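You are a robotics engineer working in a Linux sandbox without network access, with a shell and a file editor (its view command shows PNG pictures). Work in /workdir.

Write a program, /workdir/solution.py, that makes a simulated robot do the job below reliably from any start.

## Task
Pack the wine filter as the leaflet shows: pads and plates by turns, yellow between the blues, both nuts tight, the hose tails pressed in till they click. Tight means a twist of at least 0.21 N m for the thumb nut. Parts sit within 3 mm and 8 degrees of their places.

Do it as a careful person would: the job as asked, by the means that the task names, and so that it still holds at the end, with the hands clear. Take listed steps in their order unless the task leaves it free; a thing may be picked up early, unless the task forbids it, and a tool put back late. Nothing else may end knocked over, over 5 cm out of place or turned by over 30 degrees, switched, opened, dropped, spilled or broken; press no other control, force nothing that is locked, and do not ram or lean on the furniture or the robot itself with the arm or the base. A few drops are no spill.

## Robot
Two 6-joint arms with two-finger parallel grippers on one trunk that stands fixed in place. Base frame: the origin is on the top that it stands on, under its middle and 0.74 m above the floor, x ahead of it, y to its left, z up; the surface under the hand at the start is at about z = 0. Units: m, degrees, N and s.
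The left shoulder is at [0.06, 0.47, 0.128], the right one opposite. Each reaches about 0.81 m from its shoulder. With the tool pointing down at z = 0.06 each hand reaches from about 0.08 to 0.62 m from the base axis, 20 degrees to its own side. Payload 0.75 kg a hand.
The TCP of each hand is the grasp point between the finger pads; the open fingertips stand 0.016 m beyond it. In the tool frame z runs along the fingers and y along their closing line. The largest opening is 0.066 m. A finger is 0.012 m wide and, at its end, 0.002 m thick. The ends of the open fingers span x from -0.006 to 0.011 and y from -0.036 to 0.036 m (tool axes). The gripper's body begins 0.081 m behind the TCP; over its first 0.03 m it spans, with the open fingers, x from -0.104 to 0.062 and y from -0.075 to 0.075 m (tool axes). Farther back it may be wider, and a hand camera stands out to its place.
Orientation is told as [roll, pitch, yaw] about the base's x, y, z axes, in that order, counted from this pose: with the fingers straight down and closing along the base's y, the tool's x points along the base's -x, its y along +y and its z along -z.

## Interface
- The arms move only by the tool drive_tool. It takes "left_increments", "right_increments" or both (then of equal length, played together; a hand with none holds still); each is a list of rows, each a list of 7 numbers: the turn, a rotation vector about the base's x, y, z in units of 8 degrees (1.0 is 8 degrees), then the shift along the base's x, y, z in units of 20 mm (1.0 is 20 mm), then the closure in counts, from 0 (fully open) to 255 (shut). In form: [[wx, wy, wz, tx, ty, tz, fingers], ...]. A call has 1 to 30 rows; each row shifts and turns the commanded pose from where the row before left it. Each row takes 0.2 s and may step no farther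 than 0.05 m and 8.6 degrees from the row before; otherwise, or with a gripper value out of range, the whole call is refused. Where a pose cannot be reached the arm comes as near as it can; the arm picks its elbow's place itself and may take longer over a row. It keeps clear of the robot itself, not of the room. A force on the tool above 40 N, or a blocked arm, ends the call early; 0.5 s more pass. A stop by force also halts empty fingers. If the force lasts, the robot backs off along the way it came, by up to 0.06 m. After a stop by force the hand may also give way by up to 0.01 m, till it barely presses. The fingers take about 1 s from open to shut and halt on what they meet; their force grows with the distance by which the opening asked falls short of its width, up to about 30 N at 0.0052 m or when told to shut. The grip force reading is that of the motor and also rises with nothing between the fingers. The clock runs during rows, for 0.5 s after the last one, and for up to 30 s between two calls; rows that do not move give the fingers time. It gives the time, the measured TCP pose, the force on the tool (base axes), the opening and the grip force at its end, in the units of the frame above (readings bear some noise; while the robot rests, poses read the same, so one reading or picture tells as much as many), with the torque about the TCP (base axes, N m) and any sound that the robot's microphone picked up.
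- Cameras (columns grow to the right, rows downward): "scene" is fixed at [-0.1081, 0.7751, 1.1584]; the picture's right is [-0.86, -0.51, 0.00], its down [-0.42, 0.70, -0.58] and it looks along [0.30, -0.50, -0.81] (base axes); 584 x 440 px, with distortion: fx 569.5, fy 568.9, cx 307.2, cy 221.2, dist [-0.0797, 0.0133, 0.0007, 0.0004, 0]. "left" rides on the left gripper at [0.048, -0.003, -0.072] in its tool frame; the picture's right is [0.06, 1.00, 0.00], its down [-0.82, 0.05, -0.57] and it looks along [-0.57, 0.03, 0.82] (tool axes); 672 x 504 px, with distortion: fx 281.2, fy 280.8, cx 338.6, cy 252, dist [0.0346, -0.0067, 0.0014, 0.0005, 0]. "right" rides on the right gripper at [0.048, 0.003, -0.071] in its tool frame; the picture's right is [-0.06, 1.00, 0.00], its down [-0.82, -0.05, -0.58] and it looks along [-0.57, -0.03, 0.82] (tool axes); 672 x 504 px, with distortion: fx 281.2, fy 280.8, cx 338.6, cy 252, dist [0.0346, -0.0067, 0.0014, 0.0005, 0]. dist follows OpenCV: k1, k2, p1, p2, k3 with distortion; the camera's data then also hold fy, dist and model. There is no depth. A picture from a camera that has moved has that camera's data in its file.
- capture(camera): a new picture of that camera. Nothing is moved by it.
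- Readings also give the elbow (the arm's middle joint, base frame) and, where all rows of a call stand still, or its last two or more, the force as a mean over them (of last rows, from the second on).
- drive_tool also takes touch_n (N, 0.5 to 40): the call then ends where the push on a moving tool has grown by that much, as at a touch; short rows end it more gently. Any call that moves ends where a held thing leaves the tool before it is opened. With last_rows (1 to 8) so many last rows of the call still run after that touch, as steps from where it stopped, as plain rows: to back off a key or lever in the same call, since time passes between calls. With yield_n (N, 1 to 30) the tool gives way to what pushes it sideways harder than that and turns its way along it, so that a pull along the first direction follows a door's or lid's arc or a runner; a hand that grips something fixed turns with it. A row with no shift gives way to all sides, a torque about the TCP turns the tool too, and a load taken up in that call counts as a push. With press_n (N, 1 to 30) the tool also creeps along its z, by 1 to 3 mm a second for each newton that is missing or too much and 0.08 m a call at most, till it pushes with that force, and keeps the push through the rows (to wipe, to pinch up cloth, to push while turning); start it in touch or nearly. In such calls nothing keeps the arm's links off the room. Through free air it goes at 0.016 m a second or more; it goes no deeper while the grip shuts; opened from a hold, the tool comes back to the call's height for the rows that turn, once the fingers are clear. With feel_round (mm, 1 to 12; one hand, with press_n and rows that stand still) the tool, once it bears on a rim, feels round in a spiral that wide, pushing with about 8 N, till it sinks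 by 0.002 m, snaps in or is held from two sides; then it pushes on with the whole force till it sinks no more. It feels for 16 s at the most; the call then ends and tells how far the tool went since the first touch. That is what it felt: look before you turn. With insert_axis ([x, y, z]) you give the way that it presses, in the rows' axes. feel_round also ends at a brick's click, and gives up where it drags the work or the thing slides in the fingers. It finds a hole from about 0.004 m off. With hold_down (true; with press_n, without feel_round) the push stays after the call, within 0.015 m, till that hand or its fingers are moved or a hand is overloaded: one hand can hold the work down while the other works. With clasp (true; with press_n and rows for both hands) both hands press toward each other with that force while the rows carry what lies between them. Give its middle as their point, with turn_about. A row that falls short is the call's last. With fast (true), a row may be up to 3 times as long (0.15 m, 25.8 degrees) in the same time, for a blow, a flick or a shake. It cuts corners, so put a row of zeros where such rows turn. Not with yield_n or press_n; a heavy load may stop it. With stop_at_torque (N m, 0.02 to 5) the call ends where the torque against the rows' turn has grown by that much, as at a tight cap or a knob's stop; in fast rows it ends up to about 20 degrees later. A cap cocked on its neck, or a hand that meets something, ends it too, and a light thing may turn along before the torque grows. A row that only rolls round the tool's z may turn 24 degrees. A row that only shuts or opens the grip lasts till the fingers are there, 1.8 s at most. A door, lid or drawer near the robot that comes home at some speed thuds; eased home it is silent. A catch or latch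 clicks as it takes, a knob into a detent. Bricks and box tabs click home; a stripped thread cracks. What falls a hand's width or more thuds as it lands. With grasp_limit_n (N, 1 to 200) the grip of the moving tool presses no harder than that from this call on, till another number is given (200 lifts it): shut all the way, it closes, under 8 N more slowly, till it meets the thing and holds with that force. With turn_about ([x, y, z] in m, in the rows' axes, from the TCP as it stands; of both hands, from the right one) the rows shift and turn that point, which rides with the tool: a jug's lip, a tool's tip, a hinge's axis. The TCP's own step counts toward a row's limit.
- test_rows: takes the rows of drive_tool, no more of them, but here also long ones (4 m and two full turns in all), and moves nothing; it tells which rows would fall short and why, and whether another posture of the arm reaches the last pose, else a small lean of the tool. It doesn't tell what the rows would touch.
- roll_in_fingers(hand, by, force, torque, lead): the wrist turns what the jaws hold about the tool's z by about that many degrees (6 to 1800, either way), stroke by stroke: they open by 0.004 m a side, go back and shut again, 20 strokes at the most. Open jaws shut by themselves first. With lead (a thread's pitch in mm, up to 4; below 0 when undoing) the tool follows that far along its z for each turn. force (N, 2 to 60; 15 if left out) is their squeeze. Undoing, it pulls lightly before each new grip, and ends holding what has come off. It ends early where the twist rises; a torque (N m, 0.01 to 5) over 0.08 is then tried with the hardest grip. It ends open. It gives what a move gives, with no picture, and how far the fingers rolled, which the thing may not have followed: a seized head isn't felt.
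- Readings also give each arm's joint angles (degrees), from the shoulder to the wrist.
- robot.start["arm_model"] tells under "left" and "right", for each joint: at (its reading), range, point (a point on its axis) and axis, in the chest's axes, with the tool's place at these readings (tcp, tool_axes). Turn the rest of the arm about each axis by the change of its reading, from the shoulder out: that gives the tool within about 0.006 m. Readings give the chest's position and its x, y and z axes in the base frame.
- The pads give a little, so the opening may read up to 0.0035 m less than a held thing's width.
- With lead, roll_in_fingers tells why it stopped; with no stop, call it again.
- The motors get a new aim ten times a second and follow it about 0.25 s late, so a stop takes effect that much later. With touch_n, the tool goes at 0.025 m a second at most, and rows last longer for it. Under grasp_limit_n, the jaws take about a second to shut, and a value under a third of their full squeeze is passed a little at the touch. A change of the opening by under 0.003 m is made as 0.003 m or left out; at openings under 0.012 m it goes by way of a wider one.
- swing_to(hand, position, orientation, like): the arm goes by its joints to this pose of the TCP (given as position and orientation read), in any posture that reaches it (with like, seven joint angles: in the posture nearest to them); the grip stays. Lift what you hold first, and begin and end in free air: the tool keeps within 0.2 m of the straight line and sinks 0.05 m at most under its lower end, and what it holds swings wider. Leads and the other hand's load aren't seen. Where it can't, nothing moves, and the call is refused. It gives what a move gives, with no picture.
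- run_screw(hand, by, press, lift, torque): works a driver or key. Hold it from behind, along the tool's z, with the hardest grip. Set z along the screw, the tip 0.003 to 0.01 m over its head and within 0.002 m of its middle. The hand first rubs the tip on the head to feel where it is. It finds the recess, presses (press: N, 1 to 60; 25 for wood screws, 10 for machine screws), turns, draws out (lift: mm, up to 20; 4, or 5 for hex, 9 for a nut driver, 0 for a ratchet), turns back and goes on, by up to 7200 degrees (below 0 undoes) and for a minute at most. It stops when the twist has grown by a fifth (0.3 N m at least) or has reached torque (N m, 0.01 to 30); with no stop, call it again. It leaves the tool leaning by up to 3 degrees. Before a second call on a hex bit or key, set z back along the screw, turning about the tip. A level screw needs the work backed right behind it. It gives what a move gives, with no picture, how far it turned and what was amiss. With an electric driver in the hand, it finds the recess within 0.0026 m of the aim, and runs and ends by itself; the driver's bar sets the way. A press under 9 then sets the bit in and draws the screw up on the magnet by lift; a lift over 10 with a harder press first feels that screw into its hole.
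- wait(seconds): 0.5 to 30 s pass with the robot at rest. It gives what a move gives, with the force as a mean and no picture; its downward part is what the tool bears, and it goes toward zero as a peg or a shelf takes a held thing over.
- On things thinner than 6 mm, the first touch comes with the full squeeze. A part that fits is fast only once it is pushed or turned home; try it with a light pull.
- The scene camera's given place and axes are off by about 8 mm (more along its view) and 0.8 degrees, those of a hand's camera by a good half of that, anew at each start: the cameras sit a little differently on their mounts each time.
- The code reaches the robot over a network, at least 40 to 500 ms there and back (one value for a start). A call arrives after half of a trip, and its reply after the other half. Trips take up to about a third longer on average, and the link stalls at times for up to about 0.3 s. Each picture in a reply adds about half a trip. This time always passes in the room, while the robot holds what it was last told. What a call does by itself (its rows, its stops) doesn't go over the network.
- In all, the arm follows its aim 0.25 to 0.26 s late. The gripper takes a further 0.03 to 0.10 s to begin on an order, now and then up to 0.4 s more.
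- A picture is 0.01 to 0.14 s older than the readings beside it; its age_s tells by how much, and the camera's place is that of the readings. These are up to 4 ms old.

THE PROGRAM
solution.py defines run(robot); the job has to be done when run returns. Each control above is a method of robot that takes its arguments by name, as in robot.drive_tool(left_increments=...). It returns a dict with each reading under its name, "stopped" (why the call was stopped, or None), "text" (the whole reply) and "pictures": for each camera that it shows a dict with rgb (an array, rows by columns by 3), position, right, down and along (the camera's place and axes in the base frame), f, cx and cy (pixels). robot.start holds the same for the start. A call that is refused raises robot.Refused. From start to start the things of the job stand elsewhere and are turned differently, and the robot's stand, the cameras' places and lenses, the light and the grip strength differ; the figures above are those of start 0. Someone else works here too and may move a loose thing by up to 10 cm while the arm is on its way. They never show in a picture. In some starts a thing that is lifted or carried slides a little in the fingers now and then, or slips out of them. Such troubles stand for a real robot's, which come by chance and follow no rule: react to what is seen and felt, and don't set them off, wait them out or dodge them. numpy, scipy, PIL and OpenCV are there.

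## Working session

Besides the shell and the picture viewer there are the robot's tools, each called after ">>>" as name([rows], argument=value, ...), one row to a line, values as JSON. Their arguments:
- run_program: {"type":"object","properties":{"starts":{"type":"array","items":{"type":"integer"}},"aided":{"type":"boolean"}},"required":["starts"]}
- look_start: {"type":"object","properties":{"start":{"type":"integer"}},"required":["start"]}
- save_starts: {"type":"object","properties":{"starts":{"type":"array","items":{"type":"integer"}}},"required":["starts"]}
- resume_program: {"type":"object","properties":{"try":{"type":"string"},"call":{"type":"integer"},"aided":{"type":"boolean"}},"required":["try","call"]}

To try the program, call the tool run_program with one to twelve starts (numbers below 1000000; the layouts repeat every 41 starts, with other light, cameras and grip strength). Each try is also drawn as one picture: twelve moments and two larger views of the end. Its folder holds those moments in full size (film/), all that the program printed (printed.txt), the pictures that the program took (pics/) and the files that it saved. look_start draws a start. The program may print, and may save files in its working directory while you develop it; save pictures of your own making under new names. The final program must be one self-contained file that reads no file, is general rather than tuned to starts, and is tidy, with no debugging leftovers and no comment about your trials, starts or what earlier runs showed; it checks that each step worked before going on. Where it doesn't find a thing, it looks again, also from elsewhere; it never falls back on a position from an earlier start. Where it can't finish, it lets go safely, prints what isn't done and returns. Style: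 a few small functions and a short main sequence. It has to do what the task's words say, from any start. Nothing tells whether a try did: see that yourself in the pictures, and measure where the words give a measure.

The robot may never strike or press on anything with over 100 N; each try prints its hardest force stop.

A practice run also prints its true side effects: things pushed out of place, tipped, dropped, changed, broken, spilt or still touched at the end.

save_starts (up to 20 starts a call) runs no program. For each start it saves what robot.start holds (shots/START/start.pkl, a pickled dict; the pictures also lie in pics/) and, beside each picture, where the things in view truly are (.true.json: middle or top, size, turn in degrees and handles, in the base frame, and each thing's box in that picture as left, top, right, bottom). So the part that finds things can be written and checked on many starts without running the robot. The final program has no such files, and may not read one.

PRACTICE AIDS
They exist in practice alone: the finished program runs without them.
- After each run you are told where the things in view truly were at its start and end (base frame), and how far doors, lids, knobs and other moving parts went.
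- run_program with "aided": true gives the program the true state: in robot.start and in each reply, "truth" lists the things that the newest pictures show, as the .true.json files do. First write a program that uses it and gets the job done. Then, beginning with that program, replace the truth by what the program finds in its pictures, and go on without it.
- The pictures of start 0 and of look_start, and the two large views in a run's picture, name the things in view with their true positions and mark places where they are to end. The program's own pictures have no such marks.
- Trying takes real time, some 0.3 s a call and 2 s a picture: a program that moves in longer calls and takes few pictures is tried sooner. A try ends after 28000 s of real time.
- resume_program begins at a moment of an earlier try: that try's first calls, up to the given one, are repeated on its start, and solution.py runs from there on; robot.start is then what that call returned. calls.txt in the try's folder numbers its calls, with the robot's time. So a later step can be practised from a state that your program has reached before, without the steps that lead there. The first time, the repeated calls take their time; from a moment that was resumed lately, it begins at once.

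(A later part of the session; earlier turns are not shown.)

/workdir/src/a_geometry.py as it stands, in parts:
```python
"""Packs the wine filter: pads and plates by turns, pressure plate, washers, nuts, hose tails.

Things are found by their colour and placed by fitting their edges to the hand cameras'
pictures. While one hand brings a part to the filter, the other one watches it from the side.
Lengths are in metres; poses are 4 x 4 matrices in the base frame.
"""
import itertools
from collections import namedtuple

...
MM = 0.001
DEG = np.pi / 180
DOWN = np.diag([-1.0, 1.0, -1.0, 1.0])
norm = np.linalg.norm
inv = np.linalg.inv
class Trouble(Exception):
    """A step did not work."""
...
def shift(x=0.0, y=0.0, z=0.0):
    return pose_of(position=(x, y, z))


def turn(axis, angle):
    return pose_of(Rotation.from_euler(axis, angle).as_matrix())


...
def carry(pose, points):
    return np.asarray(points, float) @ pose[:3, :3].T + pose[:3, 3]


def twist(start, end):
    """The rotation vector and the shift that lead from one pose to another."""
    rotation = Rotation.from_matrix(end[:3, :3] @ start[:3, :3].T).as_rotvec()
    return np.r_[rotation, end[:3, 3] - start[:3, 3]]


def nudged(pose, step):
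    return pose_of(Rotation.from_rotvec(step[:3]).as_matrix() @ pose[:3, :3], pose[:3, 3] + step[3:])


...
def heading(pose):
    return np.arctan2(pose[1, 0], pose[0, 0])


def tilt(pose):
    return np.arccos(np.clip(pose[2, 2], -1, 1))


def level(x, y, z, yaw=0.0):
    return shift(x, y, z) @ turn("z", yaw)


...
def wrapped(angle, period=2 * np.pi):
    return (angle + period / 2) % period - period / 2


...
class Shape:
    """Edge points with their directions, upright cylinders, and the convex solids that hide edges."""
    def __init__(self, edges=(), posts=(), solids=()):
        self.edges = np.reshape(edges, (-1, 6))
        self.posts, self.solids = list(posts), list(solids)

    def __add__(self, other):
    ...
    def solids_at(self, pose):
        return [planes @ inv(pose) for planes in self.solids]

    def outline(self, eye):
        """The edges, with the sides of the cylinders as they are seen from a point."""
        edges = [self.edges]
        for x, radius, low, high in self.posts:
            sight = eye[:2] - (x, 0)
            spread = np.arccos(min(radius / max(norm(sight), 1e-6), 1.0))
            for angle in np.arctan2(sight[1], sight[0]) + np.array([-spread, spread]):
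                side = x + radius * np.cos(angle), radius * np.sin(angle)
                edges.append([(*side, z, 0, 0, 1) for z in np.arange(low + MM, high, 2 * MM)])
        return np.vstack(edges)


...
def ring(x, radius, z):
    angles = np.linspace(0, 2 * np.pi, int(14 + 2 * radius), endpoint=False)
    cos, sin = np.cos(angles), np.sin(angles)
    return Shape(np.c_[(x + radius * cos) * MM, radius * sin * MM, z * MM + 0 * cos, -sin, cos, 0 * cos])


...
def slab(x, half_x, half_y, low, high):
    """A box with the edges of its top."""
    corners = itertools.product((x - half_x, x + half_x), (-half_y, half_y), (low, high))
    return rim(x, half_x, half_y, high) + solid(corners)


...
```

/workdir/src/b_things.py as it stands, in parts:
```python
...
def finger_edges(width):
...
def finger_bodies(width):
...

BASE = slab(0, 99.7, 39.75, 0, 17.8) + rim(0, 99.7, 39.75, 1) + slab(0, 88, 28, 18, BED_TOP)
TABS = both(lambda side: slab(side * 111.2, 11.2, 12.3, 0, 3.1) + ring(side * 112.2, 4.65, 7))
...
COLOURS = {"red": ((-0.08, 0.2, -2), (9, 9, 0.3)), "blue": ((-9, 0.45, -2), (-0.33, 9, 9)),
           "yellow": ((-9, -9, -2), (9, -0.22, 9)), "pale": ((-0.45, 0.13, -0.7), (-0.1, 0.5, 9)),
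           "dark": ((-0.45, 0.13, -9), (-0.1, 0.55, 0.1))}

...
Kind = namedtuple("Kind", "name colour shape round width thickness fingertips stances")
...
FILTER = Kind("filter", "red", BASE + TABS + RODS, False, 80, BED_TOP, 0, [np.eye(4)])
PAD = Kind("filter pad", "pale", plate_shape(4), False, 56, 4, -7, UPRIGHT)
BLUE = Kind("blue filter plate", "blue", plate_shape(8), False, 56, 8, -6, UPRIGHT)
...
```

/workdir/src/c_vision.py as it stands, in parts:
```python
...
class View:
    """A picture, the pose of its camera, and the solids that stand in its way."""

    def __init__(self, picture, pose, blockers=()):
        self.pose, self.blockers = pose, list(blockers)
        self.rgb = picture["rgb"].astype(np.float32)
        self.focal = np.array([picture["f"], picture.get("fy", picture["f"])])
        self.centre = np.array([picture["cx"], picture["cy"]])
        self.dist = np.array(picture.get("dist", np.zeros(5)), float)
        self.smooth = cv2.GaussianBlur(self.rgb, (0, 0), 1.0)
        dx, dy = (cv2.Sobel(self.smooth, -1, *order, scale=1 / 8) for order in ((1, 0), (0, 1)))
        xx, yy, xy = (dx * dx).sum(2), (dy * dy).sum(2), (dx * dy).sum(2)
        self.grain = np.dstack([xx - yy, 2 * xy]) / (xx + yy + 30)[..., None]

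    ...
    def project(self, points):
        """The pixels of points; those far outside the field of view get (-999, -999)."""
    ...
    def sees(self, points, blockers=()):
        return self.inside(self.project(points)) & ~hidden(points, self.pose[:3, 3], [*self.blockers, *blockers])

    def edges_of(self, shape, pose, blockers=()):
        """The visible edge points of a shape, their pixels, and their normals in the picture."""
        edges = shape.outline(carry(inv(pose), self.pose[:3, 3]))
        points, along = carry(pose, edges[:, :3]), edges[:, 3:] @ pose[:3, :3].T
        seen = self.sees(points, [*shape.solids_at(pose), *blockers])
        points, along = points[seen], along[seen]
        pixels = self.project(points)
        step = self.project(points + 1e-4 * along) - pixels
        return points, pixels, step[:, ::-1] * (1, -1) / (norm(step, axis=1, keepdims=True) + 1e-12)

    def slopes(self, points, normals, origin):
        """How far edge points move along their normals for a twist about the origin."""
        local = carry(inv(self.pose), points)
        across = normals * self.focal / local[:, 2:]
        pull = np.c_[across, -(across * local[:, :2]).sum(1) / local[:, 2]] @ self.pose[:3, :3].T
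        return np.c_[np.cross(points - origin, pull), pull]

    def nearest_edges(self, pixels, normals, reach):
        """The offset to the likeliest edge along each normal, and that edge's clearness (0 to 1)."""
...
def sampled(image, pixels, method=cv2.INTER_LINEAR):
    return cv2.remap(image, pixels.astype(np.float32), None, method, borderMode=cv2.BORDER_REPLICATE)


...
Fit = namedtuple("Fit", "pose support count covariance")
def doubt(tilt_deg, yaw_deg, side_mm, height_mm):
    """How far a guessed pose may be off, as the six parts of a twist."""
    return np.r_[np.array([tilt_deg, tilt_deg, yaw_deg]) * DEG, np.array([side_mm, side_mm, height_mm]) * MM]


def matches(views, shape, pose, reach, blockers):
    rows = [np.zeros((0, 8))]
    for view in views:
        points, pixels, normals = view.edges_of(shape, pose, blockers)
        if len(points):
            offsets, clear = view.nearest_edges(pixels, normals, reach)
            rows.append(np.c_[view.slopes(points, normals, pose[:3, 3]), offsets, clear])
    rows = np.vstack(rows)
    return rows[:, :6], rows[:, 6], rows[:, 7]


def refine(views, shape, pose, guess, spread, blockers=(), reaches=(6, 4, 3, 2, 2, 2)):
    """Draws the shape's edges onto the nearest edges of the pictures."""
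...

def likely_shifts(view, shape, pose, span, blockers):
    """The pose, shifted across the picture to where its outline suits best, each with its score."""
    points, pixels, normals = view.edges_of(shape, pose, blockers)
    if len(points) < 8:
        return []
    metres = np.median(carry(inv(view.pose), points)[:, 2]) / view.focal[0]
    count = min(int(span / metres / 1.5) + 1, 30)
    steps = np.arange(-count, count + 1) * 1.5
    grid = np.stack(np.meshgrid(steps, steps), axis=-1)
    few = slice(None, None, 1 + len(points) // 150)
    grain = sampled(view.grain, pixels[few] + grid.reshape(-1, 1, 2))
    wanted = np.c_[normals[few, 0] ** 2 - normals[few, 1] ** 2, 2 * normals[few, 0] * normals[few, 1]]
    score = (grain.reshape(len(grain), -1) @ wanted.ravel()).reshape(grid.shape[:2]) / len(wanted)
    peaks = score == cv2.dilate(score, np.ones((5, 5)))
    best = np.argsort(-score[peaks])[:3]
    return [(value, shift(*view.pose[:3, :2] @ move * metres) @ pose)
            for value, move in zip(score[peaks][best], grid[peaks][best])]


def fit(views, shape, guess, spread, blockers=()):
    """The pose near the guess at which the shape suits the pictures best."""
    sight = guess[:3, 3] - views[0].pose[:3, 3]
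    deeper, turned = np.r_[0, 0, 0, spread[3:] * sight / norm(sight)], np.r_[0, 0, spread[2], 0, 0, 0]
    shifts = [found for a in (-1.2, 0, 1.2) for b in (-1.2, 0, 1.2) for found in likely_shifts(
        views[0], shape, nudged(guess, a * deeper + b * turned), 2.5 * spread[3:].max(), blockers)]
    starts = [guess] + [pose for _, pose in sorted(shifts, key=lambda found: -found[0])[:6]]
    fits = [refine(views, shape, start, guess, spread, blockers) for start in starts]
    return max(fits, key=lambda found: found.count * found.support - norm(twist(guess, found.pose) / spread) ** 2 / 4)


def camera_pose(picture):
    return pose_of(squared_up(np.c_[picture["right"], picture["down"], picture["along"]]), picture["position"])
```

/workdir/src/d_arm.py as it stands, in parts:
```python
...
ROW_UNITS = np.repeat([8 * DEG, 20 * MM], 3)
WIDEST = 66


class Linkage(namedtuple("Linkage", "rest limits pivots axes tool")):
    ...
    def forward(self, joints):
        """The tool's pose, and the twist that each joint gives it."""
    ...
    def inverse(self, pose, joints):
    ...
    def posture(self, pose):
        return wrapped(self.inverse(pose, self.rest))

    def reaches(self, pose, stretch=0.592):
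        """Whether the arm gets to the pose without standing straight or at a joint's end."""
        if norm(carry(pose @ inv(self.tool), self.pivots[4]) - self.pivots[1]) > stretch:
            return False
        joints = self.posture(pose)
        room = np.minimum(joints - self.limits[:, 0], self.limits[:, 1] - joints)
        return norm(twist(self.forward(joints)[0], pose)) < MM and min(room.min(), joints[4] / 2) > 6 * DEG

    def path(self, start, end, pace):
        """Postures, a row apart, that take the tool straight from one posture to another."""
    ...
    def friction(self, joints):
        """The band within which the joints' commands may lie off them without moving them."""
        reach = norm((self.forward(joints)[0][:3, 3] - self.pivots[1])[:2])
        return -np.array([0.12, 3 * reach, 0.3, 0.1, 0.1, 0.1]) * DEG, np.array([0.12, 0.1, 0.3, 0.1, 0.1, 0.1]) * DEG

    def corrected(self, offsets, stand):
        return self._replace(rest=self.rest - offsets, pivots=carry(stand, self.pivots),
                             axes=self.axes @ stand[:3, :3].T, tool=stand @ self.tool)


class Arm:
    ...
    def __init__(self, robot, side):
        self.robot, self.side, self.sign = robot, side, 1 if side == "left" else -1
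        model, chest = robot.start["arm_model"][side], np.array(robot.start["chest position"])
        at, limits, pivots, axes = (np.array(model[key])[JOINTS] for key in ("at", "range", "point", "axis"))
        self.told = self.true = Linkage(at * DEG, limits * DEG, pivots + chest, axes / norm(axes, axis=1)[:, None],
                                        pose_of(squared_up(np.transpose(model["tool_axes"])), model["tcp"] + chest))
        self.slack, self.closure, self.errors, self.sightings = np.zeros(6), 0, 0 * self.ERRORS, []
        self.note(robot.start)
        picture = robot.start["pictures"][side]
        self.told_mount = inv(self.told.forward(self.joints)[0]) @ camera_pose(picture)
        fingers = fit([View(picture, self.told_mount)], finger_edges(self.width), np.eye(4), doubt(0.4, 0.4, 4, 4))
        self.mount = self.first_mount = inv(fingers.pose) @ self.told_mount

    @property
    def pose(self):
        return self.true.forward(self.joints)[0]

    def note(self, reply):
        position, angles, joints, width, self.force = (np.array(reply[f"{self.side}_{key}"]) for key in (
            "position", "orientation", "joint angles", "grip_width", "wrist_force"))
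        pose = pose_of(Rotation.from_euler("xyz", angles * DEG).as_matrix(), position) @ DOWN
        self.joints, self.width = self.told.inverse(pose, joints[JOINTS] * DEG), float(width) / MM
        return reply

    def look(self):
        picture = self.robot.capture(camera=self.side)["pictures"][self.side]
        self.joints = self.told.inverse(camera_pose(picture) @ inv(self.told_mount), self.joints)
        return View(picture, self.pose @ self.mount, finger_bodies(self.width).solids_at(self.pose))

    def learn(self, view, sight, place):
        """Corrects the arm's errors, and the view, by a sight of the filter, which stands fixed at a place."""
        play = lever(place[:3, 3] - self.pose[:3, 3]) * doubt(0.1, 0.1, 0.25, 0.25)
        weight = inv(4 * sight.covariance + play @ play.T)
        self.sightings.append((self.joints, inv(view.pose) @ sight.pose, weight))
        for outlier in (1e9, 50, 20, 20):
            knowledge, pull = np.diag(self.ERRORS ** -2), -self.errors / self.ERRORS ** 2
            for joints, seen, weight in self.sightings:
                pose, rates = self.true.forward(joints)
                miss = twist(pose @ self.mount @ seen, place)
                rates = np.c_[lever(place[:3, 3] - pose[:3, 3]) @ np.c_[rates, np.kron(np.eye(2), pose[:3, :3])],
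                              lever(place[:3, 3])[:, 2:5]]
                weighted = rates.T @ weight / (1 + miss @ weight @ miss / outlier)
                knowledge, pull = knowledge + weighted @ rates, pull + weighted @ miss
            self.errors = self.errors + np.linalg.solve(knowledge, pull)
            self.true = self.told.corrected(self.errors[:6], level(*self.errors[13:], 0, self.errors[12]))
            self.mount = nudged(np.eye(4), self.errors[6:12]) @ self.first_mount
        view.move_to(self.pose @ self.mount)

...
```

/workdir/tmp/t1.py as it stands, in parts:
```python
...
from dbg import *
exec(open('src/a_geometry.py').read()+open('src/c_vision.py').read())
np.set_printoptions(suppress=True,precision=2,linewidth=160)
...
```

```bash
cd /workdir && python3 - <<'E'
p='src/a_geometry.py'; s=open(p).read()
a=s.index('import itertools')
s='''"""Packs the wine filter: pads and plates by turns, pressure plate, washers, nuts, hose tails.

Things are found by their colour and placed by fitting their edges to the hand cameras'
pictures. Each arm first learns its own errors from sights of the filter, which stands fixed.
Lengths are in metres; poses are 4 x 4 matrices in the base frame.
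"""
import contextlib
'''+s[a:]
s=s.replace('''    def outline(self, eye):''','''    def contains(self, points, margin):
        return any((points @ planes[:, :3].T + planes[:, 3] < margin).all(axis=1).any() for planes in self.solids)

    def outline(self, eye):''')
s=s.replace('''        self.posts, self.solids = list(posts), list(solids)
''','''        self.points, self.posts, self.solids = self.edges[:, :3], list(posts), list(solids)
''')
open(p,'w').write(s)

p='src/b_things.py'; s=open(p).read()
s=s.replace('''BASE = slab(''','''GRIPPER = slab(-21, 83, 75, -150, -81)
POLE = sum((ring(0, 45, z) for z in range(0, 400, 30)), Shape())
BASE = slab(''')
s=s.replace('''"dark": ((-0.45, 0.13, -9), (-0.1, 0.55, 0.1))}''','''"white": ((-0.45, 0.13, 0.25), (-0.1, 0.6, 9)), "dark": ((-0.45, 0.13, -9), (-0.1, 0.55, 0.1))}''')
s=s.replace('''"pale": ((-0.45, 0.13, -0.7), (-0.1, 0.5, 9))''','''"pale": ((-0.5, 0.13, -0.8), (-0.1, 0.6, 9))''').replace('(-0.45, 0.13, 0.25)','(-0.5, 0.13, 0.25)')
s=s.replace('Kind("filter pad", "pale"','Kind("filter pad", "white"')
open(p,'w').write(s)

p='src/c_vision.py'; s=open(p).read()
s=s.replace('''    """A picture, the pose of its camera, and the solids that stand in its way."""

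    def __init__(self, picture, pose, blockers=()):
        self.pose, self.blockers = pose, list(blockers)
''','''    """A picture, the pose of its camera, the solids in its way, and the tint that the table's wood has in it."""

    def __init__(self, picture, pose, blockers=(), wood=None):
        self.pose, self.blockers, self.wood = pose, list(blockers), wood
''')
s=s.replace('''        dx, dy = (cv2.Sobel''','''        red, green, blue = cv2.split(np.log(self.smooth + 4))
        self.tint = np.dstack([red - green, blue - green, green])
        dx, dy = (cv2.Sobel''')
a=s.index('def matches(')
s=s[:a]+'''def refine(view, shape, pose, guess, spread):
    """Draws the shape's edges onto the nearest edges of the picture."""
    prior = np.diag(spread ** -2.0)
    for reach in (6, 4, 3, 2, 2, 2):
        points, pixels, normals = view.edges_of(shape, pose)
        if len(points) < 8:
            return Fit(pose, 0, 0, inv(prior))
        slopes, (offsets, clear) = view.slopes(points, normals, pose[:3, 3]), view.nearest_edges(pixels, normals, reach)
        step, scale = np.zeros(6), reach ** 2 / 8
        for width in (3 * scale, 1.5 * scale, scale):
            weighted = slopes.T * clear / (1 + ((offsets - slopes @ step) / width) ** 2) ** 2 / (0.5 + scale) ** 2
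            knowledge = weighted @ slopes + prior
            step = np.linalg.solve(knowledge, weighted @ offsets + prior @ twist(pose, guess))
        pose = nudged(pose, step)
    agreed = np.minimum(2 * clear, 1) * np.exp(-(offsets - slopes @ step) ** 2)
    return Fit(pose, agreed.mean(), agreed.sum(), inv(knowledge))


'''+s[s.index('def likely_shifts'):]
s=s.replace("def likely_shifts(view, shape, pose, span, blockers):","def likely_shifts(view, shape, pose, span):").replace("view.edges_of(shape, pose, blockers)","view.edges_of(shape, pose)")
s=s.replace("def edges_of(self, shape, pose, blockers=()):","def edges_of(self, shape, pose):").replace("[*shape.solids_at(pose), *blockers])","shape.solids_at(pose))")
a=s.index('def fit('); b=s.index('def camera_pose')
s=s[:a]+'''def fit(view, shape, guess, spread):
    """The pose near the guess at which the shape suits the picture best."""
    sight = guess[:3, 3] - view.pose[:3, 3]
    deeper, turned = np.r_[0, 0, 0, spread[3:] * sight / norm(sight)], spread * (np.arange(6) == spread[:3].argmax())
    shifts = [found for a, b in itertools.product((-1.2, 0, 1.2), repeat=2)
              for found in likely_shifts(view, shape, nudged(guess, a * deeper + b * turned), 2.5 * spread[3:].max())]
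    starts = [guess] + [pose for _, pose in sorted(shifts, key=lambda found: -found[0])[:6]]
    fits = [refine(view, shape, start, guess, spread) for start in starts]
    return max(fits, key=lambda found: found.count * found.support - norm(twist(guess, found.pose) / spread) ** 2 / 4)


'''+s[b:]
open(p,'w').write(s)

p='src/d_arm.py'; s=open(p).read()
s=s.replace("WIDEST = 66\n","WIDEST = 66\nSTILL = np.zeros(6)\n")
s=s.replace("joints[4] / 2) > 6 * DEG","joints[4]) > 9 * DEG")
a=s.index('        self.slack, self.closure, self.errors'); b=s.index('    @property')
s=s[:a]+'''        self.slack, self.closure, self.sounds = np.zeros(6), 0, ""
        self.errors, self.stand, self.sightings = 0 * self.ERRORS, np.eye(4), []
        self.home = shift(0.27, self.sign * 0.38, 0.2) @ DOWN
        self.note(robot.start)
        picture = robot.start["pictures"][side]
        self.told_mount = inv(self.pose) @ camera_pose(picture)
        fingers = fit(View(picture, self.told_mount), finger_edges(self.width), np.eye(4), doubt(0.4, 0.5, 4, 4))
        self.mount = self.first_mount = inv(fingers.pose) @ self.told_mount
        self.wood = table_tint(View(picture, self.pose @ self.mount, finger_bodies(self.width).solids_at(self.pose)))

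'''+s[b:]
s=s.replace('''        position, angles, joints, width, self.force = (np.array(reply[f"{self.side}_{key}"]) for key in (
            "position", "orientation", "joint angles", "grip_width", "wrist_force"))''','''        position, angles, joints, width, self.force, self.moment = (np.array(reply[f"{self.side}_{key}"]) for key in (
            "position", "orientation", "joint angles", "grip_width", "wrist_force", "moment"))''')
s=s.replace('''float(width) / MM
        return reply
''','''float(width) / MM
        self.sounds += str(reply.get("heard", ""))
''')
s=s.replace("finger_bodies(self.width).solids_at(self.pose))\n\n    def learn","finger_bodies(self.width).solids_at(self.pose), self.wood)\n\n    def learn")
s=s.replace('''        self.sightings.append((self.joints, inv(view.pose) @ sight.pose, weight))
''','''        self.sightings.append((self.joints, inv(view.pose) @ sight.pose, weight))
        self.adjust(place)

    def adjust(self, place):
''').replace("Corrects the arm's errors, and the view, by","Corrects the arm's errors by")
a=s.index("            self.true = self.told.corrected(")
s=s[:a]+'''            self.stand = level(*self.errors[13:], 0, self.errors[12])
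            self.true = self.told.corrected(self.errors[:6], self.stand)
            self.mount = nudged(np.eye(4), self.errors[6:12]) @ self.first_mount

    def distance(self, place):
        return norm(place[:2, 3] - self.true.pivots[1][:2])

    def bearing(self, place):
        return np.arctan2(*(place[:3, 3] - self.true.pivots[1])[1::-1])

    def holds(self, kind):
        return self.closure == 255 and -4 < self.width - kind.width < 2

    def drive(self, steps, **options):
        """Plays twists as rows, and tells why the call was stopped, if it was."""
        rows = [[*map(float, step / ROW_UNITS), self.closure] for step in [*steps, STILL]]
        reply = self.robot.drive_tool(**{f"{self.side}_increments": rows}, **options)
        self.note(reply)
        if "measured one" in str(reply["stopped"]):
            self.slack = np.zeros(6)
        return reply["stopped"]

    def open_to(self, width, force=200):
        self.closure = int(round(255 * np.clip(1 - width / WIDEST, 0, 1)))
        self.drive([STILL] * 2, grasp_limit_n=force)

    def roll(self, degrees, step, **options):
        """Turns the wrist alone, clockwise as seen along the fingers, by so many degrees a row at most."""
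        count = 1 + int(abs(degrees) / step)
        axis = self.told.forward(self.joints + self.slack)[0][:3, 2]
        return self.drive([np.r_[axis * degrees * DEG / count, 0, 0, 0]] * count, **options)

    def follow(self, path):
        """Runs through postures, leading each joint by as much as its friction holds it back."""
        for first in range(0, len(path), 29):
            leg = [self.joints, *path[first:first + 29]]
            commands = [self.joints + self.slack]
            for before, joints in zip(leg, leg[1:]):
                self.slack = np.clip(self.slack + 8 * (joints - before), *self.told.friction(joints))
                commands.append(joints + self.slack)
            aims = [self.told.forward(command)[0] for command in commands]
            stopped = self.drive(map(twist, aims, aims[1:]))
            if stopped:
                raise Trouble(stopped)

    def move(self, *poses, pace=1.0):
        postures = [self.joints, *map(self.true.posture, poses)]
        self.follow(sum((self.true.path(*ends, pace) for ends in zip(postures, postures[1:])), []))

    def settle(self, pose, tolerance):
        """Moves to the pose again and again, till the jerky joints rest near enough or the hand bears on something."""
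        for _ in range(8):
            if (abs(twist(self.pose, pose)) < tolerance).all():
                break
            self.move(pose)
            if self.force[2] > 13 and self.pose[2, 3] > pose[2, 3]:
                break

    def wiggle_to(self, pose):
        """Goes slowly to the pose while the wrist circles a little, so that a hole finds its rod."""
        part, phase = np.arange(1, 25) / 24, np.arange(1, 25) * 2 * np.pi / 7
        circles = np.c_[np.zeros((24, 3)), np.sin(phase), np.cos(phase), 0.7 * np.sin(0.61 * phase)]
        size = 0.45 * DEG * np.minimum(3 * part, 8 * (1 - part)).clip(max=1)
        way = self.true.inverse(pose, self.joints) - self.joints
        self.follow(list(self.joints + np.outer(part, way) + size[:, None] * circles))

    def drawn_in(self, pose):
        """The pose, shifted toward the shoulder till it is within reach."""
        inward = self.true.pivots[1][:2] - pose[:2, 3]
        poses = [shift(*inward * part) @ pose for part in np.arange(0, 0.4, 0.01)]
        return next((pose for pose in poses if self.true.stretch(pose) < 0.6), pose)

    def vantage(self, place, distance):
        """A pose, as upright as can be reached, from which the tool points at a place and has its heading."""
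        away = self.bearing(place)
        poses = [level(*place[:3, 3], away) @ turn("y", -lean * DEG) @ turn("z", heading(place) - away) @ DOWN
                 @ shift(z=-distance) for lean in range(0, 70, 10)]
        return next(filter(self.true.reaches, poses), None)


'''
s=s.replace('''    def reaches(self, pose, stretch=0.592):
        """Whether the arm gets to the pose without standing straight or at a joint's end."""
        if norm(carry(pose @ inv(self.tool), self.pivots[4]) - self.pivots[1]) > stretch:
''','''    def stretch(self, pose):
        """The distance from the shoulder to the wrist."""
        return norm(carry(pose @ inv(self.tool), self.pivots[4]) - self.pivots[1])

    def reaches(self, pose):
        """Whether the arm gets to the pose without standing straight or at a joint's end."""
        if self.stretch(pose) > 0.594:
''')
s=s.replace("return wrapped(self.inverse(pose, self.rest))","return wrapped(self.inverse(pose, self.rest)).clip(*self.limits.T)")
open(p,'w').write(s)
E
cat > src/c_vision2.py <<'E'
# ---------------------------------------------------------------- finding things in a picture

def table_grid(cell, height):
    xs, ys = np.arange(-0.05, 0.8, cell), np.arange(-0.62, 0.68, cell)
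    return np.stack(np.broadcast_arrays(xs, ys[:, None], height), axis=-1)


def table_tint(view):
    points = table_grid(0.02, 0)[:, :27].reshape(-1, 3)
    return np.median(sampled(view.tint, view.project(points[None, view.sees(points)]))[0], axis=0)[:2]


def coloured(view, kind):
    """The pixels that have the kind's colour."""
    wood = view.tint[(abs(view.tint[..., :2] - view.wood) < 0.08).all(axis=2)]
    tint = view.tint - np.float32([*view.wood, np.median(np.r_[wood[:, 2], 4.7])])
    return cv2.inRange(tint, *np.array(COLOURS[kind.colour], float)) / np.float32(255)


def footprint(outline, margin=4):
    """A filter that gives a patch's share of an outline, less its share of the band around it."""
    half = int(abs(outline).max()) + margin + 1
    inside = np.zeros((2 * half + 1,) * 2, np.float32)
    cv2.fillConvexPoly(inside, cv2.convexHull(np.int32(outline + half + 0.5)), 1)
    band = cv2.dilate(inside, cv2.getStructuringElement(cv2.MORPH_ELLIPSE, (2 * margin + 1,) * 2)) - inside
    return inside / inside.sum() - band / band.sum()


def guesses(view, kind):
    """The poses at which the picture shows a patch of the kind's colour and outline."""
    mask, cell = coloured(view, kind), (2 if kind.round else 3) * MM
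    for stance in kind.stances:
        outline = carry(stance, kind.shape.points)
        grid = table_grid(cell, np.median(outline[:, 2]))
        pixels = view.project(grid)
        plan = sampled(mask, pixels) * view.inside(pixels)
        yaws = np.arange(0, 360 if tilt(stance) > 1 else 1 if kind.round else 180, 7.5) * DEG
        scores = np.dstack([cv2.filter2D(plan, -1, footprint(carry(turn("z", yaw), outline)[:, :2] / cell)) for yaw in yaws])
        best = scores.max(axis=2) * (norm(grid - view.pose[:3, 3], axis=2) < 0.52)
        for _ in range(8):
            spot = np.unravel_index(best.argmax(), best.shape)
            if best[spot] < (0.15 if kind is FILTER else 0.4 if kind.round else 0.6):
                break
            yield level(*grid[spot][:2], 0, yaws[scores[spot].argmax()]) @ stance
            best[norm(grid - grid[spot], axis=2) < kind.width * MM] = 0


def identify(view, kind, guess, spread, least=0.55):
    """The fit of the kind's shape near the guess, or None if the edges or the colour there are not its own."""
    found = fit(view, kind.shape, guess, spread)
    if found.support < least or found.count < (25 if kind.round else 80):
        return None
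    patch = np.zeros(view.rgb.shape[:2], np.uint8)
    cv2.fillConvexPoly(patch, cv2.convexHull(np.int32(view.edges_of(kind.shape, found.pose)[1])), 1)
    return found if coloured(view, kind)[patch > 0].mean() > (0.05 if kind is FILTER else 0.45) else None


E
sed -n 1,200p src/d_arm.py | sed -n 28,62p
```

```text
            if norm(step) < 1e-5:
                break
        return joints

    def posture(self, pose):
        return wrapped(self.inverse(pose, self.rest)).clip(*self.limits.T)

    def stretch(self, pose):
        """The distance from the shoulder to the wrist."""
        return norm(carry(pose @ inv(self.tool), self.pivots[4]) - self.pivots[1])

    def reaches(self, pose):
        """Whether the arm gets to the pose without standing straight or at a joint's end."""
        if self.stretch(pose) > 0.594:
            return False
        joints = self.posture(pose)
        room = np.minimum(joints - self.limits[:, 0], self.limits[:, 1] - joints)
        return norm(twist(self.forward(joints)[0], pose)) < MM and min(room.min(), joints[4]) > 9 * DEG

    def path(self, start, end, pace):
        """Postures, a row apart, that take the tool straight from one posture to another."""
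        first = self.forward(start)[0]
        way = twist(first, self.forward(end)[0])
        if abs(end[5] - start[5]) > 100 * DEG:
            middle = (start + end) / 2
            middle = self.inverse(pose_of(self.forward(middle)[0][:3, :3], first[:3, 3] + way[3:] / 2), middle)
            return self.path(start, middle, pace) + self.path(middle, end, pace)
        count = 1 + int(max(norm(way[:3]) / (5 * DEG), norm(way[3:]) / (24 * MM)) / pace)
        return [self.inverse(nudged(first, way * part), start + (end - start) * part)
                for part in np.arange(1, count + 1) / count]

    def friction(self, joints):
        """The band within which the joints' commands may lie off them without moving them."""
        reach = norm((self.forward(joints)[0][:3, 3] - self.pivots[1])[:2])
        return -np.array([0.12, 3 * reach, 0.3, 0.1, 0.1, 0.1]) * DEG, np.array([0.12, 0.1, 0.3, 0.1, 0.1, 0.1]) * DEG
```

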